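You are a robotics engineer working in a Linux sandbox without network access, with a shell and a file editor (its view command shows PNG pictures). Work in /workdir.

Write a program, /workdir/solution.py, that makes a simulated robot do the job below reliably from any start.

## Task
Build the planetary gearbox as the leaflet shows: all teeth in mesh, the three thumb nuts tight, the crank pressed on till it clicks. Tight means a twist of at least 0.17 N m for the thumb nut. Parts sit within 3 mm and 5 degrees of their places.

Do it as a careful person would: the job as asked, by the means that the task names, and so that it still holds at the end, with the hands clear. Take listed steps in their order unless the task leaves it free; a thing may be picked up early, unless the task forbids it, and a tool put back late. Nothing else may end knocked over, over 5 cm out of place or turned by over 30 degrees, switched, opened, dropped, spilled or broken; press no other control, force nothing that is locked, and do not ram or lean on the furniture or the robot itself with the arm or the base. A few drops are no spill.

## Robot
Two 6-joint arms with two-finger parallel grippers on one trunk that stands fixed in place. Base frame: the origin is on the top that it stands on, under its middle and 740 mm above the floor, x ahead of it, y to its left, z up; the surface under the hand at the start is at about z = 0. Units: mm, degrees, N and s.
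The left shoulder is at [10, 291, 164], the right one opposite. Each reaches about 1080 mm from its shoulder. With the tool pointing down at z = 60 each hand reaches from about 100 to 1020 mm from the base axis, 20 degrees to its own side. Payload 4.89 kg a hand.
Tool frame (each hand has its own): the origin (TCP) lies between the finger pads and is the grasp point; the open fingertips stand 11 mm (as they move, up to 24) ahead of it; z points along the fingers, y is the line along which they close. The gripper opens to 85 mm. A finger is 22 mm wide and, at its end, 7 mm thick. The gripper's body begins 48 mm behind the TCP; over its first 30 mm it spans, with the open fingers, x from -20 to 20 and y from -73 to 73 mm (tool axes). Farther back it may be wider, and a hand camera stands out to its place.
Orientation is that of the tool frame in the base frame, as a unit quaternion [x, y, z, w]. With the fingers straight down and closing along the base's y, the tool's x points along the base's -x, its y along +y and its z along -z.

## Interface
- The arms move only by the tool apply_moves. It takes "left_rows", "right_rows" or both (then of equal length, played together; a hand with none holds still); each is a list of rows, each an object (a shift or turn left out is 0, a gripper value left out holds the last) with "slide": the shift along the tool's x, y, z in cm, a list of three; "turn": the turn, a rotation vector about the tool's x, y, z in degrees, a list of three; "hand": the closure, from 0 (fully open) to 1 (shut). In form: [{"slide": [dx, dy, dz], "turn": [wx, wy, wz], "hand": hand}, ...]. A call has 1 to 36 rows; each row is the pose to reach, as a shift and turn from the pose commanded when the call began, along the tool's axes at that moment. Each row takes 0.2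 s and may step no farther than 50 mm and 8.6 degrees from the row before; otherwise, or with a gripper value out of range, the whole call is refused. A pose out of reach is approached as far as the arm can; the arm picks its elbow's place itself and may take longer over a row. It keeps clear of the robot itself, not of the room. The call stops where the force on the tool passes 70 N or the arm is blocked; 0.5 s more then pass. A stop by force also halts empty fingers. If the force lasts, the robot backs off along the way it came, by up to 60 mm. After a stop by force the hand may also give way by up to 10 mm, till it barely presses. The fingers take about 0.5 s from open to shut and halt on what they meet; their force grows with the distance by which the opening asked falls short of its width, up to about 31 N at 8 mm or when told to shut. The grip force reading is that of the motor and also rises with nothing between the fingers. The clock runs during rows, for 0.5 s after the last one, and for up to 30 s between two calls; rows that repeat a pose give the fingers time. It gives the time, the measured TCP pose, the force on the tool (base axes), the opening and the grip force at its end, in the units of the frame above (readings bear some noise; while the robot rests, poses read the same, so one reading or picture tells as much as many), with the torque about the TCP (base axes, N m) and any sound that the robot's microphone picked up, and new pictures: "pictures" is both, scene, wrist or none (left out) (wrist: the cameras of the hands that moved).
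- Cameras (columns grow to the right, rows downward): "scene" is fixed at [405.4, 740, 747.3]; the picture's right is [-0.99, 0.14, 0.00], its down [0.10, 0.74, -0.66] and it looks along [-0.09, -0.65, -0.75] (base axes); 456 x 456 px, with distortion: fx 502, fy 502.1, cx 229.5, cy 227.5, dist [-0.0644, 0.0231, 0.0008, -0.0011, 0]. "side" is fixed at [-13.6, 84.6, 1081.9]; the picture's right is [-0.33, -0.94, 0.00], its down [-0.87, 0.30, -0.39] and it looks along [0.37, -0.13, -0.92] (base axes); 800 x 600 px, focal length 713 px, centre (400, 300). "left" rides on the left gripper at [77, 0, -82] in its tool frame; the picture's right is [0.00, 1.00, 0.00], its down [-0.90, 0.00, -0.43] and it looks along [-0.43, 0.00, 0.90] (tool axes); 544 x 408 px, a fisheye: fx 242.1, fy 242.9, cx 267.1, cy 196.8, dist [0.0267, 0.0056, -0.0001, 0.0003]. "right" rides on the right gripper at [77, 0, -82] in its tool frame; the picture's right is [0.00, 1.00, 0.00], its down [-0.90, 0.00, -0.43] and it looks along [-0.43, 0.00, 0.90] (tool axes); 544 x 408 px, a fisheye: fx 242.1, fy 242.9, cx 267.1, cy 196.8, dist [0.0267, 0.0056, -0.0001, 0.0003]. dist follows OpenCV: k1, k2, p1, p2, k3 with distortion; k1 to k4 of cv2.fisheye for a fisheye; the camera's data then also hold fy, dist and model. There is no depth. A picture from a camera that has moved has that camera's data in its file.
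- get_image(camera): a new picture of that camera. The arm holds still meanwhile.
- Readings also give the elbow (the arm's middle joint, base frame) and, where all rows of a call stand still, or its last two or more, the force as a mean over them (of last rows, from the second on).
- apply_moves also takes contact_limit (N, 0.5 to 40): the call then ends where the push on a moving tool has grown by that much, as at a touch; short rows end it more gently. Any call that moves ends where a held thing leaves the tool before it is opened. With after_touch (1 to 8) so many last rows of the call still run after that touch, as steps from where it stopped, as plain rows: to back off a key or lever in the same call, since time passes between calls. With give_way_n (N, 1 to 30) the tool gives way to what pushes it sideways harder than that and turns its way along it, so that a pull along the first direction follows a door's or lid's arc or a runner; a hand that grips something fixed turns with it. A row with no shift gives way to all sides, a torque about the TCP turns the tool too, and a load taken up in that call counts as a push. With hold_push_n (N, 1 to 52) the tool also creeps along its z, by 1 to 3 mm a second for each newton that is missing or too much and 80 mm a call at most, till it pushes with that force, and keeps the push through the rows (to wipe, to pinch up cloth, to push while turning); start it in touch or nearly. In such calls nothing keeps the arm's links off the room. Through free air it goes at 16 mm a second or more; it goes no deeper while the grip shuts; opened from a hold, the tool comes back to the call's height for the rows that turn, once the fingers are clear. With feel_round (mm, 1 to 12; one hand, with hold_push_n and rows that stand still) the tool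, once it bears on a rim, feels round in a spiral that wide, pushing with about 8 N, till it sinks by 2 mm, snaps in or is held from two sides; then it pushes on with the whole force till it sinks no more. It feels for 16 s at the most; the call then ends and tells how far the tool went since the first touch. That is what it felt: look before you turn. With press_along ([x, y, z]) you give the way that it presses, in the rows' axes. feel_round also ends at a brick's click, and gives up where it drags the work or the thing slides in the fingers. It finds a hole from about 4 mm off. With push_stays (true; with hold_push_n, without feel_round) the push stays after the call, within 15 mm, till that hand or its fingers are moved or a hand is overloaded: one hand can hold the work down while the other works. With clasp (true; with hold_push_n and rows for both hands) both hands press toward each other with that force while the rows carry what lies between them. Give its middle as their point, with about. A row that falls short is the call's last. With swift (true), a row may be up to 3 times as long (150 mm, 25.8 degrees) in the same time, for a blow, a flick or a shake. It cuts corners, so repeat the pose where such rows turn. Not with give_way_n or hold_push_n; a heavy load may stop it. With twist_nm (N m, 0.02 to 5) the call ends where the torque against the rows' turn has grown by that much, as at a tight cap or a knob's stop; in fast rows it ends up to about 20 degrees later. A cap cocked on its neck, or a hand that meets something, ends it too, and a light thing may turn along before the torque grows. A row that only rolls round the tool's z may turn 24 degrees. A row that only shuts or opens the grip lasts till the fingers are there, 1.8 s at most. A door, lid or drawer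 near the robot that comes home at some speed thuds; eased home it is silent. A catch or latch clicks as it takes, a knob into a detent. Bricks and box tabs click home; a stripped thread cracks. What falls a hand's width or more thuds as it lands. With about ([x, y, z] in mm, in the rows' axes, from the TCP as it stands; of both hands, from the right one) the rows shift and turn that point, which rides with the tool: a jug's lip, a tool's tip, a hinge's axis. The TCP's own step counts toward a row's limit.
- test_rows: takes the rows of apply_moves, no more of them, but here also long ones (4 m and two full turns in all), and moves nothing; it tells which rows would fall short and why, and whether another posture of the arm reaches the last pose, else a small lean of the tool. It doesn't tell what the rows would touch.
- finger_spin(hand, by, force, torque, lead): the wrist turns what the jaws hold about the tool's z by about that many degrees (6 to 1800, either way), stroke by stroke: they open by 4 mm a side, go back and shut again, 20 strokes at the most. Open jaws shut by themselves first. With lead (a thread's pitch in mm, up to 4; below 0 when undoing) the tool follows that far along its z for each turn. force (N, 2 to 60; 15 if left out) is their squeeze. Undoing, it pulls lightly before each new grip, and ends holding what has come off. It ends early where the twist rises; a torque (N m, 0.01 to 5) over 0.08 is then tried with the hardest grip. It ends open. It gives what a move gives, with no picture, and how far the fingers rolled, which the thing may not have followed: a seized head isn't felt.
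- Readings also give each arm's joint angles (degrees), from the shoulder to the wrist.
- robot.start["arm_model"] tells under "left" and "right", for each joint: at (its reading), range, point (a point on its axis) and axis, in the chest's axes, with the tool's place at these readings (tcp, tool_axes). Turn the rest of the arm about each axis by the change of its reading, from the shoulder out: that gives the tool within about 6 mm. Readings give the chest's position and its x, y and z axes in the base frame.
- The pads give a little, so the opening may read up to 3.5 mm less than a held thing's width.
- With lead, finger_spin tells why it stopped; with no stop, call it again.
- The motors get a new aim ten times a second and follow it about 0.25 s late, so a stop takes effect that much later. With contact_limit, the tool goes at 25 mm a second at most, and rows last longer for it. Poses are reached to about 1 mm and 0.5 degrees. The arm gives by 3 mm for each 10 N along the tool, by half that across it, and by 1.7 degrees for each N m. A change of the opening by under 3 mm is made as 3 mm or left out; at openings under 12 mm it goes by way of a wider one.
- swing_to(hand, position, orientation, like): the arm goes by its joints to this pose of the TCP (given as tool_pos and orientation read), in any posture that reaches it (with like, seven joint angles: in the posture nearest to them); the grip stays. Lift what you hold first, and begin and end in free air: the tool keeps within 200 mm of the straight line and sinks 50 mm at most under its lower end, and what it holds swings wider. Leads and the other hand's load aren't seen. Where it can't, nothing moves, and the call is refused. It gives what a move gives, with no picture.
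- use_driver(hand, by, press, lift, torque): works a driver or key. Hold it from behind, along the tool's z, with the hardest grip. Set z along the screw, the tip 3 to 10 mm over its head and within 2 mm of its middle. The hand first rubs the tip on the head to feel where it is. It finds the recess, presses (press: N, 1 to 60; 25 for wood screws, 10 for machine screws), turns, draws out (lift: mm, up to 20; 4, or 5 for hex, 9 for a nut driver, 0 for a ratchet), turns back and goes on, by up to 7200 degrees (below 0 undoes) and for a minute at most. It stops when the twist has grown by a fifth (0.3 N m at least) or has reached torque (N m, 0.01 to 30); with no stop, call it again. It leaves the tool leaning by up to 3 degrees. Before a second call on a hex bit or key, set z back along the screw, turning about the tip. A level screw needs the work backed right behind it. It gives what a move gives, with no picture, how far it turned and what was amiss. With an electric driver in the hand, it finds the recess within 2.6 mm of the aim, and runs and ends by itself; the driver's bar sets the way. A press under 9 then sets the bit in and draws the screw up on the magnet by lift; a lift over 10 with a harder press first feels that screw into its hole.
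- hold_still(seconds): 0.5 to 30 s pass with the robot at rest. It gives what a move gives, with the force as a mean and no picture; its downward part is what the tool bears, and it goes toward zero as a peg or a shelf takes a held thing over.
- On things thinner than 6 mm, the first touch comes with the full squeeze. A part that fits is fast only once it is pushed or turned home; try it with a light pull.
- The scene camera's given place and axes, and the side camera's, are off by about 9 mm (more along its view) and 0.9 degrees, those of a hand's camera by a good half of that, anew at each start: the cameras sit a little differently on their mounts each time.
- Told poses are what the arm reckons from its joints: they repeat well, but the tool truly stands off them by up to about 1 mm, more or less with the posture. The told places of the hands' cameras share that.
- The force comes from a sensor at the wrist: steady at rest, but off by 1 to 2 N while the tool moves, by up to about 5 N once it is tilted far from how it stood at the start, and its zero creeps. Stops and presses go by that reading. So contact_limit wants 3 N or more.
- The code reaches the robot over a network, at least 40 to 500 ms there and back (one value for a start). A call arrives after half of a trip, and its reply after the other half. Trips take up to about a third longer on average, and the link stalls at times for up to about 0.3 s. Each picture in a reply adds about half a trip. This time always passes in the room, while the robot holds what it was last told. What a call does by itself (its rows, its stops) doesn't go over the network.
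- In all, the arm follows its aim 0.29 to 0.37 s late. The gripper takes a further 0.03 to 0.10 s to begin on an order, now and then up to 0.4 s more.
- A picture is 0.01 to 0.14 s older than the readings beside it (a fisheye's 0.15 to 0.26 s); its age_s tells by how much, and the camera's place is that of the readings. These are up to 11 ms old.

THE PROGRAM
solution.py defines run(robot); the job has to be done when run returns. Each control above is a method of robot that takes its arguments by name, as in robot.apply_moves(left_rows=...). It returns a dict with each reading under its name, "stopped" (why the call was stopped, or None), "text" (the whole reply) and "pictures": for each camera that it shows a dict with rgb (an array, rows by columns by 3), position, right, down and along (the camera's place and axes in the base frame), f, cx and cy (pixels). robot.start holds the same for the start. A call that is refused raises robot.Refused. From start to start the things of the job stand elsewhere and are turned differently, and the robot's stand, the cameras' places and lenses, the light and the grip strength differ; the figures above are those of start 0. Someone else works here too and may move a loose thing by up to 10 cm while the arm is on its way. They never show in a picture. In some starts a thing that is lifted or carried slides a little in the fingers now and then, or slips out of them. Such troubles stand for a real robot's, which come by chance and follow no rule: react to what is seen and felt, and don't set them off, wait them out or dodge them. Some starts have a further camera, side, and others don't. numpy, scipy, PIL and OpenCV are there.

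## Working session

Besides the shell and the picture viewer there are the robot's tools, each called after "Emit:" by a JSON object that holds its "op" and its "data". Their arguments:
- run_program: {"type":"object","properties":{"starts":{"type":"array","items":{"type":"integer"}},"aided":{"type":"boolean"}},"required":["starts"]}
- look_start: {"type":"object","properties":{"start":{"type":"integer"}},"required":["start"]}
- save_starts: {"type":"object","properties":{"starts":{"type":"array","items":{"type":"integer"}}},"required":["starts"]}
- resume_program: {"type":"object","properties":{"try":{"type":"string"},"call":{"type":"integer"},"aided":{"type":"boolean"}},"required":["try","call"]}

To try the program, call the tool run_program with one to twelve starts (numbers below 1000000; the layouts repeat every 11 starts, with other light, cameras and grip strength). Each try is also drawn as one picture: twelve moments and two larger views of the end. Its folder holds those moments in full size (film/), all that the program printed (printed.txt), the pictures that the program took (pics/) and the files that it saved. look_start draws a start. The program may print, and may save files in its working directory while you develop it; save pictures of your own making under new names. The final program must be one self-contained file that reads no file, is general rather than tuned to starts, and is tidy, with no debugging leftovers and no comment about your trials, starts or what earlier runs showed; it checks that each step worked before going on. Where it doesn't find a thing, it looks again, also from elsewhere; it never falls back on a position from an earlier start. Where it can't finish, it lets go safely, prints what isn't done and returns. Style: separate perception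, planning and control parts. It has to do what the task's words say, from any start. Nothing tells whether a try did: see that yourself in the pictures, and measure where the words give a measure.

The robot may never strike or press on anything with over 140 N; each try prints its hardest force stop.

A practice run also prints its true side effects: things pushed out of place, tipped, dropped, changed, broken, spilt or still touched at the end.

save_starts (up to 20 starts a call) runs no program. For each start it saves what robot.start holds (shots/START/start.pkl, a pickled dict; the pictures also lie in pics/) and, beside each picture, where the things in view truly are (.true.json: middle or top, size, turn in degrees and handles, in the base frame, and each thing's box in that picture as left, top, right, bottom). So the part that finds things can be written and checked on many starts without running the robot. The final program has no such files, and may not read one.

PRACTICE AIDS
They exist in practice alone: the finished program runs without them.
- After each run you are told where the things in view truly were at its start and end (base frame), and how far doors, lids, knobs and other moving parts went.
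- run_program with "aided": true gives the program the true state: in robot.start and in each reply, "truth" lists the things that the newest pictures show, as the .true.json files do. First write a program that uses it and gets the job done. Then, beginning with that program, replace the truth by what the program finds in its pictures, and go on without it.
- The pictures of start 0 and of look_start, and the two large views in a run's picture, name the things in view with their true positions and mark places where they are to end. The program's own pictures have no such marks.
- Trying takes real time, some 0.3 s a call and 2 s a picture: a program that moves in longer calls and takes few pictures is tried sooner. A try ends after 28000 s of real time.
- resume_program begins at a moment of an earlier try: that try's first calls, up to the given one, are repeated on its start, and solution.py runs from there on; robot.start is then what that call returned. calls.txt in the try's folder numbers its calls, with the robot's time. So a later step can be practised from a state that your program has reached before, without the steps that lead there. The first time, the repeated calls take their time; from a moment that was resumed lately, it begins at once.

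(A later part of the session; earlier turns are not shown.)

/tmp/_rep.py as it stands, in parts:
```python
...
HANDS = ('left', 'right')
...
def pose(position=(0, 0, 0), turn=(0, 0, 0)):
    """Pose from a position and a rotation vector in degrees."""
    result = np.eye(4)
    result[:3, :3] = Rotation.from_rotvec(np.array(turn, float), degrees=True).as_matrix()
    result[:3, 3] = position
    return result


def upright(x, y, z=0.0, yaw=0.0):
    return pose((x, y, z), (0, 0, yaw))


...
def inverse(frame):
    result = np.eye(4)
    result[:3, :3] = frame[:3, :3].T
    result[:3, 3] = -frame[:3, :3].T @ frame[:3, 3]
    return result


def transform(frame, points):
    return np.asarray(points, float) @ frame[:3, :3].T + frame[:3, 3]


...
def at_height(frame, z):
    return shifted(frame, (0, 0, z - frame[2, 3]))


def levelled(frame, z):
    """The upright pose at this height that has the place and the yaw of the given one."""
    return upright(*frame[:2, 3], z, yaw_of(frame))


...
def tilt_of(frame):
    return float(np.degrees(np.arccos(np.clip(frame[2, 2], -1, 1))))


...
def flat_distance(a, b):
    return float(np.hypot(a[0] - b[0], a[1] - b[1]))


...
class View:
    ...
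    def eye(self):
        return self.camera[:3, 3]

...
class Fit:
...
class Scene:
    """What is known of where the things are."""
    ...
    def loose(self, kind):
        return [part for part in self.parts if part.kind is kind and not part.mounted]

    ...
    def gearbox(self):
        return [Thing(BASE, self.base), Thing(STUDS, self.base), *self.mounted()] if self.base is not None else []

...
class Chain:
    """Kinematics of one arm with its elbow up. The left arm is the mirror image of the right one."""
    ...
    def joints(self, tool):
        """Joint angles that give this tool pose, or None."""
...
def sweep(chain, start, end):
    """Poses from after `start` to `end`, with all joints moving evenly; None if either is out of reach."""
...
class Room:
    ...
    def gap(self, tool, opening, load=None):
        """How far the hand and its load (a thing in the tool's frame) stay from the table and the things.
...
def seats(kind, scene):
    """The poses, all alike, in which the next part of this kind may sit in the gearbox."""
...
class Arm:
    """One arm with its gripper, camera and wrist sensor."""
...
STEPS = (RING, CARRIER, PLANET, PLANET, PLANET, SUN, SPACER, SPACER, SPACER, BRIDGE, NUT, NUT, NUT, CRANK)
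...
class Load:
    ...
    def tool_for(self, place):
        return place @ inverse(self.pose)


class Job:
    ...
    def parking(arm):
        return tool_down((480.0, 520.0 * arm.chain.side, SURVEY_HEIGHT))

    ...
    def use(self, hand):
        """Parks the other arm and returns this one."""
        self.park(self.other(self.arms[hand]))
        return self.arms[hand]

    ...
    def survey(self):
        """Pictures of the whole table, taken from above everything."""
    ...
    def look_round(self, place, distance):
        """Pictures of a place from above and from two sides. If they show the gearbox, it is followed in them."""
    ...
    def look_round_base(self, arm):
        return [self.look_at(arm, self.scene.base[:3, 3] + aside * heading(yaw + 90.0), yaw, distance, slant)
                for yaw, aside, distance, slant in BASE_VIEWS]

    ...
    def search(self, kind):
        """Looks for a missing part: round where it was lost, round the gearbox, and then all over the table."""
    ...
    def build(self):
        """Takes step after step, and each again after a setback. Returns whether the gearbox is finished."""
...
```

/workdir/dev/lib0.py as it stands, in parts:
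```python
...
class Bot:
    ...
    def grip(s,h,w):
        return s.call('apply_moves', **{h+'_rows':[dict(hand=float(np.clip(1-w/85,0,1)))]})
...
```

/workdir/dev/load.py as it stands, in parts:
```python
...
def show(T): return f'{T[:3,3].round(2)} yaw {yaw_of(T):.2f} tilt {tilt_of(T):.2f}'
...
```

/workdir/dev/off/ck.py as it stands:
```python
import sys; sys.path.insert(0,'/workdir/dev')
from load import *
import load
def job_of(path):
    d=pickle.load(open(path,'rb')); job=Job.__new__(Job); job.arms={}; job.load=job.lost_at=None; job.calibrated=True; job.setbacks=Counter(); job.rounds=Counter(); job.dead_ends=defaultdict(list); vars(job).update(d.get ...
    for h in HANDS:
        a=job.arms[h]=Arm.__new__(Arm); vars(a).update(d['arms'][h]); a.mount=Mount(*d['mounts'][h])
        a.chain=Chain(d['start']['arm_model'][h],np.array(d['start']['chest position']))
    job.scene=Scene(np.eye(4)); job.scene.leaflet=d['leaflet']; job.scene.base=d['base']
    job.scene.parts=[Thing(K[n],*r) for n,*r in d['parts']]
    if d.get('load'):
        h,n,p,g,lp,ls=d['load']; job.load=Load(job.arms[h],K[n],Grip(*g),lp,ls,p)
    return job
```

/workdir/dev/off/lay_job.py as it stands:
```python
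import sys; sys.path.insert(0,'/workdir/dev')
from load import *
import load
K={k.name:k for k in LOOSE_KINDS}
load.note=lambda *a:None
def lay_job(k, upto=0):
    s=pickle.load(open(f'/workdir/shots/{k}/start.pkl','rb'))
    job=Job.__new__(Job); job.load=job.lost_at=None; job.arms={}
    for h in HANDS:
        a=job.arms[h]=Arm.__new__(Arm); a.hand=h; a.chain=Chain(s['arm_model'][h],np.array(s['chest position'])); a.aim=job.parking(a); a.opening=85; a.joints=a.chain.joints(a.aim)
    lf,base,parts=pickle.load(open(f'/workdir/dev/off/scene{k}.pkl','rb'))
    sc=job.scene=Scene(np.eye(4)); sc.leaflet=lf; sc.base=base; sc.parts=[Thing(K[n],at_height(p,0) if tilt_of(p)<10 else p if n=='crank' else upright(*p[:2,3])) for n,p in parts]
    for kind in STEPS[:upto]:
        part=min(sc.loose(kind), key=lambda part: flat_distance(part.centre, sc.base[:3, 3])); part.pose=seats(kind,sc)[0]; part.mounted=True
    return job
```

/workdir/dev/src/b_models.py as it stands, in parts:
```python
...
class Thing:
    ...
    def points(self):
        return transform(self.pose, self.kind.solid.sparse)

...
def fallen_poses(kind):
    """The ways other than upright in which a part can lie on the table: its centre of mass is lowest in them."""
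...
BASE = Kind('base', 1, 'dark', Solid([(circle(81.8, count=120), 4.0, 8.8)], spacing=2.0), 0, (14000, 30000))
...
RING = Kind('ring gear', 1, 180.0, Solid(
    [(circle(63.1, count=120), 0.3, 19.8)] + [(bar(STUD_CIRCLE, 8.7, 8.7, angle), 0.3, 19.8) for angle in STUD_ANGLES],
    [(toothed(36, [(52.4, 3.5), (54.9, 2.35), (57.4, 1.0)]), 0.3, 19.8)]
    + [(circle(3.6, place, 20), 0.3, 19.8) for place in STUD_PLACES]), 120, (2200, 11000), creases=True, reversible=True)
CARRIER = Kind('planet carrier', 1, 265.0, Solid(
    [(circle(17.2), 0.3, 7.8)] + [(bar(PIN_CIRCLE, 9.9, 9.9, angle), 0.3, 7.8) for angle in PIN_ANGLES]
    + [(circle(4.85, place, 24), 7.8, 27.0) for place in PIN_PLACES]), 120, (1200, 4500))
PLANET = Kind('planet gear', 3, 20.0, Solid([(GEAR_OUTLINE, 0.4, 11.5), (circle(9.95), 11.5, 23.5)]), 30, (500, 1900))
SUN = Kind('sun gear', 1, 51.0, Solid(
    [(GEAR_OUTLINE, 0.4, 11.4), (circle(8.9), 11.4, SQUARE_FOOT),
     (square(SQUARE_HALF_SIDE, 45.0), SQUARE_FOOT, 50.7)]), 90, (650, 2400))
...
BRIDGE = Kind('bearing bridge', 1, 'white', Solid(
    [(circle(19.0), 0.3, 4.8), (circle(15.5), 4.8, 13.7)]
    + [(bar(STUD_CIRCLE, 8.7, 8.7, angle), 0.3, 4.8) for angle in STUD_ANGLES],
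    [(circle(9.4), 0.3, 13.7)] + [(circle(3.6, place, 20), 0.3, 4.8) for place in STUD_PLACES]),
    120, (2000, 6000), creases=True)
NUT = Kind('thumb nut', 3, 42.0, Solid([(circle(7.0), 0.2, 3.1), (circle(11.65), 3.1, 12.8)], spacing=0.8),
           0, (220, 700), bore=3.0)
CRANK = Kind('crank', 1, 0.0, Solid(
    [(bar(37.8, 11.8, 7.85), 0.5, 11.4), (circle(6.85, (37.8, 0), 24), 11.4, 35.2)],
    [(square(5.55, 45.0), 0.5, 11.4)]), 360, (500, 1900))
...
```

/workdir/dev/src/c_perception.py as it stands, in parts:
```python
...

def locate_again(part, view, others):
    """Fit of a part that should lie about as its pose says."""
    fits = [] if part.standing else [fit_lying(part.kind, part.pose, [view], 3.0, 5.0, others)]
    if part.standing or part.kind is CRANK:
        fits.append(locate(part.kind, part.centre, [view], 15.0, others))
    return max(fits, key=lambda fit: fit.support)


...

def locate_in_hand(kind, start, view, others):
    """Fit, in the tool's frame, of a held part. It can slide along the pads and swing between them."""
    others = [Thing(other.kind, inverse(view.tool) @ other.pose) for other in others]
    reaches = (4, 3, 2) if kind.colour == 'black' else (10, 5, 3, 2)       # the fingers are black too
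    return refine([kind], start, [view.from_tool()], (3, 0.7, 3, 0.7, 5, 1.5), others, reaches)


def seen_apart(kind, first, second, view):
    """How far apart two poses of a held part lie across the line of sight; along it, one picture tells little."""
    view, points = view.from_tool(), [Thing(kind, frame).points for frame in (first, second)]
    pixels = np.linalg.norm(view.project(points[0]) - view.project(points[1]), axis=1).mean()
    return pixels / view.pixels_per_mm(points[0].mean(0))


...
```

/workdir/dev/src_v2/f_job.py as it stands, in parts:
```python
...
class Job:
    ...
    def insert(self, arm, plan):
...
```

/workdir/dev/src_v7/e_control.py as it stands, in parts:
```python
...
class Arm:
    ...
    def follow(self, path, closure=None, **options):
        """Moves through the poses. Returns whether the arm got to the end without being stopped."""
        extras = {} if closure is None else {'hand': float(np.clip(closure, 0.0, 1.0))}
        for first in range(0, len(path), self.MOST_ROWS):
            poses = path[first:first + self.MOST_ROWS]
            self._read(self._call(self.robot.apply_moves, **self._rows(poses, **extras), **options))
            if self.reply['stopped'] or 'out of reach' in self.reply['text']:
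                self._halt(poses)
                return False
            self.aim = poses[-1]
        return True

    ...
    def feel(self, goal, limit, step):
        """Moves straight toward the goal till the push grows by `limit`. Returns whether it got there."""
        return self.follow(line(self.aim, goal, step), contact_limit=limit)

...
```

```bash
cd /workdir && n=$(grep -n "does not go down" runs/026_start153/trace.txt | head -1 | cut -d: -f1); sed -n "$((n-42)),$((n+1))p" runs/026_start153/trace.txt | grep -v "test_rows\|get_image" | sed "s/apply_moves //; s/'//g; s/_rows//; s/contact_limit/cl/" | cut -c1-210
```

```text
   # gripped 20.0 20.0 seen [-0.02 -0.27  0.3 ] [ 0.18 -0.53 -0.1 ] 0.82 78 apart 0.34
123 {right: 6} t=272.3 p=[404.3, -89.9, 82.3] F=[-0.1, -0.1, -0.5] M=[0.02, -0.03, -0.01] w=20.0 g=36.7  
125 {right: 7} t=275.4 p=[336.4, -26.2, 102.3] F=[0.1, -0.3, 0.1] M=[0.05, 0.01, -0.01] w=20.0 g=37.2  
   # in hand [ 0.06 -0.05  0.04] [-0.13  0.82 -0.24] 0.95 88 apart 0.13
   #     ring gear [245.29 -60.08   9.57] yaw 120.24 tilt 0.00 0.87 1006 moved [ 0.72  0.32 -0.43]
   #    teeth [4, 22, 129, 22, 1]
   #     base [245.43 -59.83  -0.26] yaw 120.11 tilt 0.00 0.71 185 moved [ 0.15  0.25 -0.26]
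   #     planet carrier [245.85 -59.92   9.75] yaw 119.66 tilt 0.00 0.99 261 moved [ 0.46  0.09 -0.25]
128 {right: 4} t=280.4 p=[278.2, -41.3, 119.7] F=[0.7, -0.6, -0.1] M=[0.09, 0.08, -0.01] w=20.0 g=36.9  
   # in hand [ 0.2  -0.08 -0.2 ] [-0.04  0.02  0.15] 0.92 87 apart 0.1
   #     ring gear [245.4  -60.06   9.52] yaw 120.24 tilt 0.00 0.85 2078 moved [ 0.11  0.02 -0.48]
   #    teeth [5, 49, 277, 45, 1]
   #     base [245.49 -59.87  -0.1 ] yaw 120.10 tilt 0.00 0.71 400 moved [ 0.09  0.19 -0.1 ]
   #     planet carrier [245.94 -59.83  10.27] yaw 119.67 tilt 0.00 0.9 450 moved [-0.02  0.07  0.27]
130 {right: 11, cl: 5.0} t=289.1 p=[277.9, -41.6, 78.7] F=[0.1, -0.1, 0.2] M=[0.03, 0.0, -0.01] w=20.0 g=36.6  
131 {right: 26, cl: 5.0} t=293.2 p=[278.1, -41.2, 66.4] F=[-0.1, 0.1, -0.2] M=[0.0, -0.02, 0.0] w=20.0 g=36.5 STOP stopped in row 16 (right hand): the force on the tool changed by as much as was asked; the comm
   # stopped at 28.38 [0.34 0.64]
132 {right: 4} t=295.2 p=[278.2, -41.4, 69.9] F=[-0.2, -0.3, -0.4] M=[0.06, -0.04, -0.01] w=20.0 g=36.5  
133 {right: 1, cl: 5.0} t=296.6 p=[278.2, -41.4, 69.8] F=[-0.1, 0.0, -0.6] M=[0.01, -0.02, 0.0] w=20.0 g=36.5  
134 {right: 17, cl: 5.0} t=299.0 p=[278.5, -41.9, 66.2] F=[0.0, -1.0, 0.1] M=[0.0, -0.05, -0.02] w=20.0 g=36.8 STOP stopped in row 7 (right hand): the force on the tool changed by as much as was asked; the comm
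   # stopped at 28.18 [ 0.83 -0.1 ]
135 {right: 4} t=301.1 p=[278.6, -41.5, 69.4] F=[0.2, -0.6, -0.5] M=[0.08, 0.02, -0.01] w=20.0 g=36.7  
136 {right: 2, cl: 5.0} t=302.6 p=[278.5, -41.5, 69.2] F=[-0.3, 0.0, 0.0] M=[0.01, -0.06, 0.0] w=20.0 g=36.5  
137 {right: 17, cl: 5.0} t=304.6 p=[277.9, -42.0, 67.8] F=[-0.1, -0.2, 0.4] M=[0.05, -0.05, 0.0] w=20.0 g=36.9 STOP stopped in row 5 (right hand): the force on the tool changed by as much as was asked; the comm
   # stopped at 29.78 [ 0.2  -0.11]
138 {right: 4} t=306.8 p=[277.9, -41.9, 70.8] F=[-0.3, -0.1, -0.4] M=[0.01, -0.06, -0.01] w=20.0 g=36.5  
139 {right: 2, cl: 5.0} t=308.4 p=[277.9, -42.0, 70.7] F=[0.0, -0.2, -0.6] M=[0.03, -0.02, -0.01] w=20.0 g=36.4  
140 {right: 18, cl: 5.0} t=310.9 p=[278.4, -42.8, 66.9] F=[0.0, -0.8, 0.7] M=[-0.02, -0.06, -0.01] w=20.0 g=36.7 STOP stopped in row 7 (right hand): the force on the tool changed by as much as was asked; the co
   # stopped at 28.88 [ 0.75 -1.04]
141 {right: 4} t=312.9 p=[278.1, -41.9, 69.5] F=[0.5, 0.6, -0.8] M=[-0.08, 0.06, -0.01] w=20.0 g=36.7  
142 {right: 3, cl: 5.0} t=314.7 p=[278.2, -41.8, 70.2] F=[1.1, -0.4, -0.6] M=[0.06, 0.14, -0.01] w=20.0 g=36.9  
143 {right: 18, cl: 5.0} t=316.6 p=[278.2, -42.0, 67.9] F=[0.9, -0.1, 1.0] M=[0.04, 0.09, 0.0] w=20.0 g=36.6 STOP stopped in row 5 (right hand): the force on the tool changed by as much as was asked; the comman
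   # stopped at 29.88 [ 0.49 -0.06]
144 {right: 4} t=318.6 p=[278.1, -42.0, 70.8] F=[0.5, 0.0, -0.9] M=[0.01, 0.06, -0.01] w=20.0 g=36.5  
145 {right: 4, cl: 5.0} t=320.6 p=[278.1, -42.0, 70.6] F=[-0.7, -0.6, -0.6] M=[0.1, -0.12, -0.01] w=20.0 g=36.7  
146 {right: 18, cl: 5.0} t=322.9 p=[278.4, -41.8, 67.9] F=[0.0, 0.0, 0.2] M=[0.03, -0.04, 0.0] w=20.0 g=36.5 STOP stopped in row 6 (right hand): the force on the tool changed by as much as was asked; the comman
   # stopped at 29.88 [ 0.78 -0.08]
147 {right: 4} t=324.8 p=[278.1, -41.8, 70.7] F=[0.4, -0.2, -0.8] M=[0.05, 0.03, 0.0] w=20.0 g=37.1  
   # SETBACK the planet gear does not go down onto its seat checkpoint 147 
148 {right: 7} t=327.3 p=[278.0, -42.3, 120.3] F=[0.0, 0.3, -0.3] M=[-0.03, -0.01, -0.01] w=20.0 g=37.0  
```

```bash
cd /workdir && cat > dev/off/tries.py <<'E'
import sys,glob,re,collections
for pat in sys.argv[1:]:
    for f in sorted(glob.glob(f'/workdir/runs/{pat}*/trace.txt')):
        step=None; seq=[]; out=[]
        def flush():
            if len(seq)>1: out.append(f'{step}: {seq}')
        for l in open(f):
            m=re.search(r'# ===== \((\d+), \d+\) (.*) checkpoint',l)
            if m: flush(); step=m[1]+' '+m[2]; seq=[]
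            m=re.search(r'# stopped at ([\d.]+)',l)
            if m: seq.append(round(float(m[1]),1))
        if out: print(f.split('/')[3],' | '.join(out))
E
python dev/off/tries.py 022 023 025 026; awk '/does not go down/{f=1} f && /# (stopped at|seated|top fit|both fit|examined)/{print; n++} n>7{exit}' runs/026_start153/trace.txt | cut -c1-170;  awk '/===== \(2, 0\)/{f=1} f && /# (plan|top fit|both fit)/{print; n++} n>3{exit}' runs/026_start153/trace.txt | cut -c1-200
```

```text
022_start110 4 planet gear: [38.3, 17.7]
022_start111 5 sun gear: [29.6, 29.6, 17.8] | 9 bearing bridge: [59.5, 44.8]
022_start113 3 planet gear: [36.8, 18.3] | 12 thumb nut: [57.5, 54.8]
022_start114 13 crank: [69.5, 68.4, 68.4, 68.3, 69.8, 60.1]
022_start115 2 planet gear: [29.1, 29.1, 16.9] | 5 sun gear: [29.7, 29.5, 17.7] | 9 bearing bridge: [59.3, 44.6] | 13 crank: [69.0, 69.3, 67.7, 60.6]
022_start116 2 planet gear: [29.7, 29.9, 29.8, 17.8] | 13 crank: [69.4, 69.2, 68.8, 68.8, 69.1, 60.4]
022_start117 9 bearing bridge: [59.1, 44.6] | 13 crank: [69.4, 69.0, 67.2, 60.5]
022_start118 4 planet gear: [37.7, 17.6] | 13 crank: [69.4, 68.4, 60.6]
022_start120 3 planet gear: [37.8, 17.8] | 4 planet gear: [37.8, 18.0] | 6 spacer: [56.7, 28.8] | 8 spacer: [57.1, 29.3] | 9 bearing bridge: [59.5, 44.9] | 10 thumb nut: [57.7, 54.8] | 12 thumb nut: [58.0, 55.4] | 13 crank: [67.2, 60.9]
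023_start121 13 crank: [69.5, 69.0, 69.4, 69.2, 69.2, 60.6]
023_start122 6 spacer: [57.3, 29.9] | 13 crank: [69.6, 69.6, 69.0, 69.0, 61.1]
023_start123 9 bearing bridge: [54.6, 45.2] | 13 crank: [69.3, 69.1, 69.1, 68.8, 67.8, 60.5]
023_start124 5 sun gear: [29.9, 17.9] | 9 bearing bridge: [59.6, 45.0]
023_start125 9 bearing bridge: [54.1, 44.6]
023_start126 3 planet gear: [37.9, 17.7] | 7 spacer: [58.0, 29.9] | 9 bearing bridge: [57.2, 43.2] | 13 crank: [69.5, 68.8, 61.1]
023_start127 5 sun gear: [38.6, 18.1]
023_start128 0 ring gear: [55.5, 9.7] | 11 thumb nut: [57.4, 56.3] | 13 crank: [69.1, 68.7, 69.2, 68.8, 67.3, 60.0]
023_start129 3 planet gear: [38.0, 17.5] | 4 planet gear: [37.5, 17.7] | 12 thumb nut: [57.5, 54.5] | 13 crank: [69.3, 68.5, 69.2, 68.2, 66.5, 59.6]
023_start130 13 crank: [69.2, 68.8, 61.0]
023_start131 13 crank: [69.4, 69.0, 60.7]
025_start140 11 thumb nut: [58.4, 56.1]
025_start141 7 spacer: [57.1, 29.8]
025_start142 5 sun gear: [30.1, 30.2, 30.1, 29.9, 18.2] | 9 bearing bridge: [59.2, 44.4]
025_start144 6 spacer: [57.0, 29.3] | 8 spacer: [57.9, 29.8]
025_start147 7 spacer: [57.8, 29.6]
025_start148 0 ring gear: [56.1, 10.8] | 3 planet gear: [37.8, 18.0]
026_start151 13 crank: [67.5, 61.2]
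026_start153 2 planet gear: [28.4, 28.2, 29.8, 28.9, 29.9, 29.9] | 4 planet gear: [37.9, 17.8]
026_start155 1 planet carrier: [12.3, 9.8] | 5 sun gear: [30.3, 30.5, 18.4] | 12 thumb nut: [57.4, 54.5]
026_start156 0 ring gear: [56.0, 10.4] | 3 planet gear: [38.0, 18.2] | 5 sun gear: [29.9, 29.9, 17.9]
026_start157 8 spacer: [56.9, 29.8] | 11 thumb nut: [58.2, 55.2]
026_start158 13 crank: [67.4, 61.0]
026_start159 9 bearing bridge: [58.9, 44.5]
026_start160 1 planet carrier: [12.2, 9.8] | 9 bearing bridge: [59.4, 44.3]
026_start161 7 spacer: [56.8, 29.5] | 11 thumb nut: [57.9, 53.6]
   # examined planet gear [403.86 -89.88   8.35] ('[403.72 -89.48   0.  ] yaw 19.12 tilt 0.00', 0.87, 552)
   # top fit [403.73 -89.63   0.  ] yaw 19.27 tilt 0.00 0.89 203
   # both fit [403.63 -89.68   0.27] yaw 19.13 tilt 0.00 0.9 391 close 0.92 190
   # stopped at 18.01 [0.29 0.14]
   # seated planet gear [ 0.46 -0.12 -1.02] -0.2 0.76 137
   # top fit [418.54 136.11   0.  ] yaw 27.41 tilt 0.00 0.78 193
   # both fit [418.51 135.86   0.17] yaw 27.36 tilt 0.00 0.8 369 close 0.85 182
   # stopped at 17.91 [-0.4  -0.16]
   # plan planet gear right True part [403.96 -89.9    0.  ] yaw 18.95 tilt 0.00 pick yaw 4 tilt 0 goal [275.84 -42.31  18.  ] yaw 30.58 tilt 0.00 tilt 0
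   # top fit [403.91 -89.61   0.  ] yaw 18.56 tilt 0.00 0.83 192
   # plan planet gear right True part [403.91 -89.61   0.  ] yaw 18.56 tilt 0.00 pick yaw 4 tilt 0 goal [275.84 -42.31  18.  ] yaw 30.58 tilt 0.00 tilt 0
   # both fit [403.95 -89.78  -0.65] yaw 18.51 tilt 0.00 0.8 350 close 0.83 171
```

```bash
cd /workdir && ls dev/off | tr '\n' ' '; echo; cat dev/off/plan2.py
```

```text
020_start0.calls.pkl 020_start1.calls.pkl 020_start8.calls.pkl ck.py hand.py hand2.py lay_job.py names.py plan.py plan2.py replay.py scene0.pkl scene1.pkl scene10.pkl scene2.pkl scene3.pkl scene4.pkl scene5.pkl scene6.pkl scene7.pkl scene8.pkl scene9.pkl sq.py sq2.py sq_data.py survey.py swing.py tooth.py tooth2.py tooth3.py track.py tries.py 
import sys; sys.path.insert(0,'/workdir/dev/off')
from lay_job import *
def settle(kind,goal):
    return levelled(goal,0) if tilt_of(goal)<62 else goal
def routes_ok(job,part,p):
    kind=part.kind; arm=job.arms[p.hand]; pick=part.pose@p.grip.tool; room=job.room(arm,None,True)
    vp=next(room.viewpoints(part.centre,tool_yaw(pick),165,p.grip.opening),None)
    hov=shifted(pick,HOVER*UP); flags=''
    if vp is None: flags+=' NOVIEW'
    else:
        if next(room.routes(arm.aim,vp,p.grip.opening),None) is None: flags+=' NOROUTE1'
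        if next(room.routes(vp,hov,p.grip.opening),None) is None: flags+=' NOROUTE2'
    L=Thing(kind,inverse(p.grip.tool)); room=job.room(arm,part,True)
    if next(room.routes(hov,shifted(p.goal@p.grip.tool,(82-p.goal[2,3] if p.mounts else 45)*UP),p.grip.width,L),None) is None: flags+=' NOROUTE3'
    return flags
def chain_of(job,part):
    out=[]; kind=part.kind
    for _ in range(6):
        t0=time.time()
        try: p=job.plan(part)
        except Setback: out.append(f'NOPLAN({time.time()-t0:.0f}s)'); return out,False
        dt=time.time()-t0; pick=part.pose@p.grip.tool
        out.append(p.hand[0]+('' if p.mounts else f"({180-tilt_of(pick):.0f}>{180-tilt_of(p.goal@p.grip.tool):.0f} to{tilt_of(p.goal):.0f} w{p.grip.width:.0f} {flat_distance(part.centre,p.goal[:3,3]):.0f}mm {dt:.0f}s)")+routes_ok(job,part,p))
        part.pose=settle(kind,p.goal) if not p.mounts else p.goal
        if p.mounts: part.mounted=True; return out,True
    return out+['LOOP'],False
if __name__=='__main__':
  if sys.argv[1]=='lay':
    for k in map(int,sys.argv[2:]):
        job=lay_job(k); sc=job.scene; res=[]
        for kind in STEPS:
            part=min(sc.loose(kind), key=lambda part: flat_distance(part.centre, sc.base[:3, 3]))
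            out,ok=chain_of(job,part); res.append(kind.name[:4]+':'+' '.join(out))
            if not ok: part.pose=seats(kind,sc)[0]; part.mounted=True
        print(k,' '.join(res),flush=True)
  else:
    rng=np.random.default_rng(int(sys.argv[1])); t00=time.time()
    while time.time()-t00<float(sys.argv[2]):
        k=rng.integers(11); step=rng.choice([1,2,3,4,5,5,6,7,8,9,10,11,12,13,13]); job=lay_job(k,step); sc=job.scene; kind=STEPS[step]
        part=sc.loose(kind)[0]; ways=[np.eye(4)]+fallen_poses(kind)*2; way=ways[rng.integers(len(ways))]
        oth=np.vstack([t.points for t in sc.without(part)]+[sc.leaflet[:,:3]])
        while True:
            r=rng.uniform(85,130) if rng.random()<.6 else rng.uniform(130,350)
            c=sc.base[:3,3]+r*heading(rng.uniform(0,360))
            part.pose=upright(*c[:2],0,rng.uniform(0,360))@way
            if 100<c[0]<500 and cdist(part.points,oth).min()>2 and flat_distance(c,(60,420*np.sign(c[1])))>110 and flat_distance(c,(0,0))>90: break
        c=part.centre.round(); tl=tilt_of(part.pose); gapd=cdist(part.points,oth).min()
        out,ok=chain_of(job,part)
        print('ok ' if ok else 'BAD',k,step,kind.name[:8],c,f'tilt {tl:.0f} gap {gapd:.0f}',' '.join(out),flush=True)
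watchdog in dev/tail.py done (2100 s total, 400 s without call)
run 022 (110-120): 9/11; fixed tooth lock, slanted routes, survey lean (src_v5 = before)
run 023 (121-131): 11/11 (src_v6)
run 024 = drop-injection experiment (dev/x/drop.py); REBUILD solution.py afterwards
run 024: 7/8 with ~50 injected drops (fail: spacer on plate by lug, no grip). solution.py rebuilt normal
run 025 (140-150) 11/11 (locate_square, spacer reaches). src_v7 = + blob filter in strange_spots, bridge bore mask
```

```bash
cd /workdir && cat dev/off/lay_job.py; cat dev/lay.py; cat > /tmp/b.py <<'E'
import sys; sys.path.insert(0,'/workdir/dev/off')
from lay_job import *
for k in range(11):
    job=lay_job(k); sc=job.scene; P=sc.parts; base=np.vstack([t.points for t in sc.gearbox()])
    pts=[p.points[:,:2] for p in P]
    g=min(cdist(a,b).min() for i,a in enumerate(pts) for b in pts[:i])
    feet=np.array([a.chain.foot[:2] for a in job.arms.values()])
    print(k,'base',sc.base[:2,3].round(),'gap parts %.0f'%g,'to base %.0f'%min(cdist(a,base[:,:2]).min() for a in pts),'to leaflet %.0f'%min(cdist(a,sc.leaflet[:,:2]).min() for a in pts),'base-leaflet %.0f'%cdist(base[:,:2],sc.leaflet[:,:2]).min(),'to feet %.0f'%min(cdist(a,feet).min() for a in pts),'to mast %.0f'%min(np.linalg.norm(a,axis=1).min() for a in pts),'ymin/max',min(a[:,1].min() for a in pts).round(),max(a[:,1].max() for a in pts).round(),feet.round().tolist())
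E
python /tmp/b.py
```

```text
import sys; sys.path.insert(0,'/workdir/dev')
from load import *
import load
K={k.name:k for k in LOOSE_KINDS}
load.note=lambda *a:None
def lay_job(k, upto=0):
    s=pickle.load(open(f'/workdir/shots/{k}/start.pkl','rb'))
    job=Job.__new__(Job); job.load=job.lost_at=None; job.arms={}
    for h in HANDS:
        a=job.arms[h]=Arm.__new__(Arm); a.hand=h; a.chain=Chain(s['arm_model'][h],np.array(s['chest position'])); a.aim=job.parking(a); a.opening=85; a.joints=a.chain.joints(a.aim)
    lf,base,parts=pickle.load(open(f'/workdir/dev/off/scene{k}.pkl','rb'))
    sc=job.scene=Scene(np.eye(4)); sc.leaflet=lf; sc.base=base; sc.parts=[Thing(K[n],at_height(p,0) if tilt_of(p)<10 else p if n=='crank' else upright(*p[:2,3])) for n,p in parts]
    for kind in STEPS[:upto]:
        part=min(sc.loose(kind), key=lambda part: flat_distance(part.centre, sc.base[:3, 3])); part.pose=seats(kind,sc)[0]; part.mounted=True
    return job
import json,glob,numpy as np,pickle
def truth(k): 
    f=sorted(glob.glob(f'/workdir/shots/{k}/pics/*.true.json'))[0]
    return json.load(open(f))['things']
if __name__=='__main__':
  import cv2
  ims=[]
  for k in range(11):
    im=np.full((340,560,3),255,np.uint8)
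    def px(x,y): return int(280-y*.45),int(325-x*.45)
    for s in (1,-1):
        cv2.circle(im,px(60,420*s),int(75*.45),(0,0,0),1); cv2.circle(im,px(60,420*s),int(258*.45),(200,200,200),1)
    cv2.circle(im,px(0,0),20,(0,0,0),1)
    s=pickle.load(open(f'shots/{k}/start.pkl','rb'))
    for h in('left','right'): cv2.drawMarker(im,px(*s[h+'_tool_pos'][:2]),(255,0,255),0,8)
    col={'gearbox base':(40,40,40),'ring gear':(128,128,0),'planet carrier':(160,40,110),'planet gear':(0,120,255),'sun gear':(0,220,220),'spacer':(0,0,0),'bearing bridge':(170,170,170),'thumb nut':(0,130,170),'crank':(0,0,255)}
    for t in truth(k):
        c=t['centre']
        if 'leaf' in t['name']:
            cv2.polylines(im,[np.array([px(*p) for p in cv2.boxPoints(((c[0],c[1]),(420,193),t['yaw']))])],True,(0,150,0),1)
        else: cv2.circle(im,px(*c[:2]),int(max(t['size'][:2])*.45/2),col[t['name']],2 if t['size'][0]>70 else -1)
    cv2.putText(im,str(k),(5,20),0,.7,(0,0,0),2); cv2.rectangle(im,(0,0),(559,339),(0,0,0),1)
    ims.append(im)
  ims.append(ims[0]*0)
  cv2.imwrite('dev/v/lay.png',np.vstack([np.hstack(ims[i:i+3]) for i in range(0,12,3)]))
0 base [270. -40.] gap parts 33 to base 82 to leaflet 50 base-leaflet 176 to feet 165 to mast 229 ymin/max -453.0 417.0 [[60.0, 420.0], [60.0, -420.0]]
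1 base [297.  93.] gap parts 26 to base 47 to leaflet 56 base-leaflet 158 to feet 162 to mast 148 ymin/max -417.0 585.0 [[60.0, 420.0], [60.0, -420.0]]
2 base [286.  29.] gap parts 29 to base 39 to leaflet 47 base-leaflet 128 to feet 163 to mast 138 ymin/max -401.0 475.0 [[60.0, 420.0], [60.0, -420.0]]
3 base [315. -33.] gap parts 42 to base 46 to leaflet 42 base-leaflet 120 to feet 130 to mast 155 ymin/max -450.0 517.0 [[60.0, 420.0], [60.0, -420.0]]
4 base [207. -31.] gap parts 20 to base 59 to leaflet 59 base-leaflet 176 to feet 128 to mast 131 ymin/max -422.0 550.0 [[60.0, 420.0], [60.0, -420.0]]
5 base [386. -71.] gap parts 49 to base 66 to leaflet 54 base-leaflet 72 to feet 147 to mast 153 ymin/max -398.0 480.0 [[60.0, 420.0], [60.0, -420.0]]
6 base [276.   0.] gap parts 34 to base 39 to leaflet 35 base-leaflet 165 to feet 195 to mast 171 ymin/max -442.0 423.0 [[60.0, 420.0], [60.0, -420.0]]
7 base [225. -78.] gap parts 42 to base 68 to leaflet 93 base-leaflet 242 to feet 135 to mast 296 ymin/max -469.0 378.0 [[60.0, 420.0], [60.0, -420.0]]
8 base [187. 119.] gap parts 26 to base 73 to leaflet 76 base-leaflet 273 to feet 156 to mast 145 ymin/max -312.0 565.0 [[60.0, 420.0], [60.0, -420.0]]
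9 base [278. -46.] gap parts 36 to base 49 to leaflet 26 base-leaflet 154 to feet 111 to mast 117 ymin/max -468.0 457.0 [[60.0, 420.0], [60.0, -420.0]]
10 base [245. -60.] gap parts 34 to base 60 to leaflet 30 base-leaflet 214 to feet 117 to mast 191 ymin/max -377.0 446.0 [[60.0, 420.0], [60.0, -420.0]]
```

```bash
cd /workdir && cat > dev/off/synth.py <<'E'
"""synth.py FIRST LAST: the job's planning on random layouts, with a kinematic mock and perfect perception."""
import sys; sys.path.insert(0,'/workdir/dev')
import load
from load import *
G=load.__dict__; LOG=[]
G['note']=lambda *a: LOG.append(' '.join(map(str,a))) if a[0] in('plan','=====','SETBACK') else None
G['checkpoint']=lambda job:''
import traceback; G['_tb']=traceback
G['print']=lambda *a:None
class FakeView:
    def __init__(s,tool): s.tool=tool
G['locate_again']=lambda part,view,others: Fit(part.pose,1,100)
G['refine']=lambda kinds,start,*a,**k: Fit(start,1,100)
G['locate_in_hand']=lambda kind,start,*a: Fit(start,1,100)
G['seen_apart']=lambda *a:0.0
G['locate_square']=lambda sun,views:sun
Scene.update=lambda *a,**k:None; Scene.track=lambda *a,**k:True; Scene.find_gearbox=lambda *a,**k:None
def follow(s,path,closure=None,**o):
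    for p in path:
        if s.chain.joints(p) is None: LOG.append('SETBACK unreachable pose '+show(p)); break
    s.aim=s.tool=path[-1]; j=s.chain.joints(s.aim); s.joints=s.joints if j is None else j; s.rows+=len(path)
    if closure is not None: s.opening=max(85*(1-closure),s.width if closure==1.0 else 0)
    return True
Arm.follow=follow; Arm.reaches=lambda s,p:True; Arm.holds=lambda s,w:True; Arm.look=lambda s,sc:FakeView(s.tool); Arm.spin=lambda s,by:True; Arm.push=lambda s,f:True
class Mock(Job):
    def plan(s,part):
        p=Job.plan(s,part)
        for a in s.arms.values(): a.width=p.grip.width
        return p
    def lower(s,seat):
        s.load.arm.follow([s.load.tool_for(seat)]); return seat
    def put_down(s):
        g=s.load.place; Job.put_down(s); s.last=levelled(g,0) if tilt_of(g)<62 else g
    def forget(s,part):
        s.last=levelled(part.pose,0) if tilt_of(part.pose)<62 else part.pose; Job.forget(s,part)
    def examine(s,kind,place):
        s.look_round(place,165.0+kind.solid.radius/3); s.scene.parts.append(Thing(kind,s.last))
    def take_stock(s):
        sc=s.scene; s.survey()
        for h in HANDS: s.look_round_base(s.use(h))
        s.calibrated=True
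    def measure_base(s): pass
def layout(seed):
    rng=np.random.default_rng(seed); s=pickle.load(open(f'/workdir/shots/{seed%11}/start.pkl','rb'))
    job=Mock.__new__(Mock); job.load=job.lost_at=None; job.arms={}; job.calibrated=False; job.setbacks=Counter(); job.rounds=Counter(); job.dead_ends=defaultdict(list)
    for h in HANDS:
        a=job.arms[h]=Arm.__new__(Arm); a.hand=h; a.chain=Chain(s['arm_model'][h],np.array(s['chest position'])); a.aim=a.tool=job.parking(a); a.opening=85; a.joints=a.chain.joints(a.aim); a.burden=0; a.rows=0; a.width=0
    while True:
        lf=upright(rng.uniform(565,650),rng.uniform(-120,120),0,rng.uniform(-8,8))@pose((-96,0,0)); sc=job.scene=Scene(lf)
        sc.base=upright(rng.uniform(160,420),rng.uniform(-140,140),0,rng.uniform(0,360)); base=Thing(BASE,sc.base).points[:,:2]
        if cdist(base,sc.leaflet[:,:2]).min()>40 and np.linalg.norm(base,axis=1).min()>105: break
    feet=np.array([a.chain.foot[:2] for a in job.arms.values()]); flip=-1 if rng.random()<0.25 else 1; lfi=inverse(lf)
    for kind in sorted(STEPS,key=lambda k:-k.solid.radius):
        lo,hi={RING:(100,590),CARRIER:(100,590),SUN:(100,590),PLANET:(-130,590),BRIDGE:(-480,-100),CRANK:(-480,-40)}.get(kind,(-480,230))
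        way=fallen_poses(CRANK)[rng.integers(2)] if kind is CRANK else np.eye(4)
        while True:
            t=Thing(kind,upright(rng.uniform(50,580),flip*rng.uniform(lo,hi),0,rng.uniform(0,360))@way); p=t.points[::3,:2]; q=transform(lfi,t.centre)
            if (cdist(p,base[::5]).min()>30 and flat_distance(t.centre,sc.base[:3,3])>90 and cdist(p,sc.leaflet[:,:2]).min()>22 and cdist(p,feet).min()>100 and np.linalg.norm(p,axis=1).min()>110 and p[:,0].min()>20
                and np.linalg.norm(t.centre)<720 and not(q[0]>0 and abs(q[1])<210)
                and all(cdist(p,o.points[::3,:2]).min()>18 and flat_distance(t.centre,o.centre)>65*(o.kind is RING) for o in sc.parts)): break
        sc.parts.append(t)
    return job
if __name__=='__main__':
  for seed in (range(int(sys.argv[1]),int(sys.argv[2])) if len(sys.argv)==3 else map(int,sys.argv[2:-1])):
    LOG.clear(); job=layout(seed); t0=time.process_time(); ok=job.build()
    sb=[]; step=''
    for l in LOG:
        if l.startswith('====='): step=l[6:]
        if l.startswith('SETBACK'): sb.append(step+':'+l[8:70])
    print('ok ' if ok else 'BAD',seed,'base',job.scene.base[:2,3].round(),'rounds',sum(job.rounds.values()),'max',max(job.rounds.values()),f'cpu {time.process_time()-t0:.0f}',dict(Counter(sb)),flush=True)
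    open(f'/tmp/synth{seed}.txt','w').write('\n'.join(LOG))
E
export OMP_NUM_THREADS=1 OPENBLAS_NUM_THREADS=1; (timeout 1700 python dev/off/synth.py 0 100 > /tmp/s1.txt 2>&1 &) ; (timeout 1700 python dev/off/synth.py 100 200 > /tmp/s2.txt 2>&1 &) ; sleep 300; cat /tmp/s1.txt /tmp/s2.txt
```

```text
ok  0 base [206. 102.] rounds 30 max 5 cpu 59 {}
ok  1 base [ 278. -102.] rounds 30 max 3 cpu 84 {}
ok  2 base [331.  17.] rounds 28 max 3 cpu 81 {}
ok  100 base [171. 133.] rounds 34 max 5 cpu 77 {}
ok  101 base [314. -58.] rounds 28 max 3 cpu 81 {}
ok  102 base [237.  52.] rounds 30 max 3 cpu 96 {}
```

```bash
cd /workdir && cat dev/off/hand2.py; sleep 560; cat /tmp/s1.txt /tmp/s2.txt | cut -c1-260
```

```text
import sys,re; sys.path.insert(0,'/workdir/dev/off')
from ck import *
import load
load.note=lambda *a:None
out={r:[] for r in [(10,5,3,2),(6,3,2),(5,3,2),(4,3,2)]}
nominal=inverse(mounting_grips(SPACER)[0].tool)
for run in sorted(glob.glob('/workdir/runs/02[234]_start*')):
    name=run.split('/')[-1]; cks=sorted(int(re.findall(r'ck(\d+)',f)[0]) for f in glob.glob(run+'/ck*.pkl'))
    V,_=ck_views(name,f'{run}/ck{cks[-1]}.pkl'); on=False; seen={}
    for l in open(run+'/trace.txt'):
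        m=re.match(r'(\d+) get_image',l)
        if m: p=int(m[1])
        if '# plan' in l: on='spacer' in l and 'True' in l
        if on and ('gripped' in l or 'in hand' in l):
            v=V[p](); sc=job_of(f'{run}/ck{max(c for c in cks if c<p)}.pkl').scene
            others=[Thing(o.kind,inverse(v.tool)@o.pose) for o in sc.gearbox()]
            for r in out:
                start=nominal if 'gripped' in l else seen[r]
                f=refine([SPACER],start,[v.from_tool()],(3,.7,3,.7,5,1.5),others,r); a=seen_apart(SPACER,start,f.pose,v)
                if 'gripped' in l: seen[r]=f.pose
                out[r].append((name[-3:],p,'g' if 'gripped' in l else 'h',round(a,1),round(f.support,2)))
for r,o in out.items(): print(r,len(o),[x for x in o if x[3]>1.0 and x[4]>.55])
ok  0 base [206. 102.] rounds 30 max 5 cpu 59 {}
ok  1 base [ 278. -102.] rounds 30 max 3 cpu 84 {}
ok  2 base [331.  17.] rounds 28 max 3 cpu 81 {}
ok  3 base [ 311. -114.] rounds 34 max 3 cpu 108 {}
ok  4 base [301. 113.] rounds 24 max 5 cpu 38 {}
ok  5 base [ 234. -125.] rounds 26 max 3 cpu 43 {}
ok  6 base [257. 136.] rounds 30 max 4 cpu 70 {}
ok  7 base [219. -56.] rounds 28 max 5 cpu 56 {}
ok  8 base [365. 104.] rounds 28 max 5 cpu 60 {}
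ok  9 base [362.  61.] rounds 26 max 3 cpu 64 {}
ok  10 base [199.   4.] rounds 26 max 3 cpu 58 {}
ok  11 base [167. -99.] rounds 28 max 3 cpu 55 {}
ok  12 base [207. -42.] rounds 26 max 3 cpu 63 {}
ok  100 base [171. 133.] rounds 34 max 5 cpu 77 {}
ok  101 base [314. -58.] rounds 28 max 3 cpu 81 {}
ok  102 base [237.  52.] rounds 30 max 3 cpu 96 {}
ok  103 base [384. 100.] rounds 28 max 3 cpu 76 {}
ok  104 base [193. -35.] rounds 26 max 3 cpu 54 {}
ok  105 base [292. -29.] rounds 26 max 3 cpu 56 {}
ok  106 base [281. 130.] rounds 28 max 5 cpu 64 {}
ok  107 base [351.  -2.] rounds 28 max 3 cpu 65 {}
ok  108 base [251. -73.] rounds 26 max 3 cpu 72 {}
ok  109 base [246.  28.] rounds 30 max 3 cpu 88 {}
BAD 110 base [291. -73.] rounds 36 max 9 cpu 124 {'(13, 3) crank :the left arm has no clear path  ': 9}
```

```bash
cd /workdir && tail -24 /tmp/synth110.txt | cut -c1-220
```

```text
===== (11, 1) thumb nut 
plan thumb nut left True part [399.64 123.91   0.  ] yaw 25.52 tilt 0.00 pick yaw -4 tilt 0 goal [339.3  -23.28  50.  ] yaw 30.00 tilt 0.00 tilt 0
plan thumb nut left True part [399.64 123.91   0.  ] yaw 25.52 tilt 0.00 pick yaw -4 tilt 0 goal [339.3  -23.28  50.  ] yaw 30.00 tilt 0.00 tilt 0
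===== (12, 1) thumb nut 
===== (12, 2) thumb nut 
plan thumb nut left False part [245.95 404.64   0.  ] yaw 94.97 tilt 0.00 pick yaw -10 tilt 15 goal [320.02 399.99   0.  ] yaw 94.97 tilt 0.00 tilt 15
plan thumb nut left False part [245.95 404.64   0.  ] yaw 94.97 tilt 0.00 pick yaw -10 tilt 15 goal [320.02 399.99   0.  ] yaw 94.97 tilt 0.00 tilt 15
===== (12, 2) thumb nut 
===== (12, 2) thumb nut 
plan thumb nut left True part [320.02 399.99   0.  ] yaw 94.97 tilt 0.00 pick yaw -70 tilt 0 goal [ 309.14 -139.82   50.  ] yaw 120.00 tilt 0.00 tilt 0
plan thumb nut left True part [320.02 399.99   0.  ] yaw 94.97 tilt 0.00 pick yaw -70 tilt 0 goal [ 309.14 -139.82   50.  ] yaw 120.00 tilt 0.00 tilt 0
===== (13, 2) crank 
===== (13, 3) crank 
plan crank left False part [ 76.91 114.97  12.1 ] yaw 118.20 tilt 90.00 pick yaw 28 tilt 46 goal [164.56 160.58   0.  ] yaw 103.20 tilt 0.00 tilt 45
plan crank left False part [ 76.91 114.97  12.1 ] yaw 118.20 tilt 90.00 pick yaw 28 tilt 46 goal [164.56 160.58   0.  ] yaw 103.20 tilt 0.00 tilt 45
SETBACK the left arm has no clear path  
SETBACK the left arm has no clear path  
SETBACK the left arm has no clear path  
SETBACK the left arm has no clear path  
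SETBACK the left arm has no clear path  
SETBACK the left arm has no clear path  
SETBACK the left arm has no clear path  
SETBACK the left arm has no clear path  
SETBACK the left arm has no clear path  
```

```bash
cd /workdir && cat > /tmp/c.py <<'E'
import sys; sys.path.insert(0,'/workdir/dev/off')
from synth import *
seed,upto=int(sys.argv[1]),int(sys.argv[2])
job=layout(seed); sc=job.scene; job.calibrated=True
for kind in STEPS[:upto]:
    part=min(sc.loose(kind), key=lambda part: flat_distance(part.centre, sc.base[:3, 3])); part.pose=seats(kind,sc)[0]; part.mounted=True; part.fast=kind is NUT
go=Job.go
def go2(s,arm,goal,opening=None):
    try: go(s,arm,goal,opening)
    except Setback:
        room=s.room(arm); L=s.load; op=max(arm.opening,opening or 0)
        print('start',show(arm.aim),arm.chain.joints(arm.aim),room.gap(arm.aim,op,L)); print('goal',show(goal),arm.chain.joints(goal),room.gap(goal,op,L))
        for h in (60,90,112,140,180,250,330):
            a,b=(at_height(t,max(h,t[2,3])) for t in (arm.aim,goal)); sw=sweep(arm.chain,a,b)
            print(h,room.gap(a,op,L),room.gap(b,op,L),sw and np.array([room.gap(t,op,L) for t in sw]).round())
        sys.exit()
Job.go=go2; job.build(); print('\n'.join(LOG))
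E
python /tmp/c.py 110 13 | cut -c1-220
```

```text
start [ 98.15 165.33  73.65] yaw -142.91 tilt 134.30 [ 16.04 -15.86 148.59  92.84  65.54  38.97] 15.0
goal [137.64 187.57  87.52] yaw -151.80 tilt 135.00 [ 78.51  -7.76 147.43 123.63 132.63 113.  ] 15.0
60 15.0 15.0 [ 15.  15.   6.  -4. -12. -19. -23. -25. -25. -22. -16.  -9.   1. -inf -inf  15.]
90 15.0 15.0 [ 15.  15.  15.   9.  -0.  -8. -13. -16. -16. -14. -10.  -3.   6. -inf -inf  15.]
112 -inf 15.0 [-inf -inf  15.  15.  15.  14.   9.   6.   6.   8.  12.  15.  15. -inf -inf  15.]
140 -inf 15.0 [-inf -inf  15.  15.  15.  15.  15.  15.  15.  15.  15.  15.  15. -inf -inf  15.]
180 15.0 15.0 [ 15.  15.  15.  15.  15.  15.  15.  15.  15.  15.  15.  15.  15. -inf -inf  15.]
250 15.0 15.0 [15. 15. 15. 15. 15. 15. 15. 15. 15. 15. 15. 15. 15. 15. 15. 15.]
330 15.0 15.0 [15. 15. 15. 15. 15. 15. 15. 15. 15. 15. 15. 15. 15. 15. 15. 15.]
```

```bash
cd /workdir && sleep 420; cat /tmp/s1.txt /tmp/s2.txt | grep -vc "^ok.*{}"; cat /tmp/s1.txt /tmp/s2.txt | wc -l;  cat /tmp/s1.txt /tmp/s2.txt | grep -v "^ok.*{}" | cut -c1-260
```

```text
1
38
BAD 110 base [291. -73.] rounds 36 max 9 cpu 124 {'(13, 3) crank :the left arm has no clear path  ': 9}
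```

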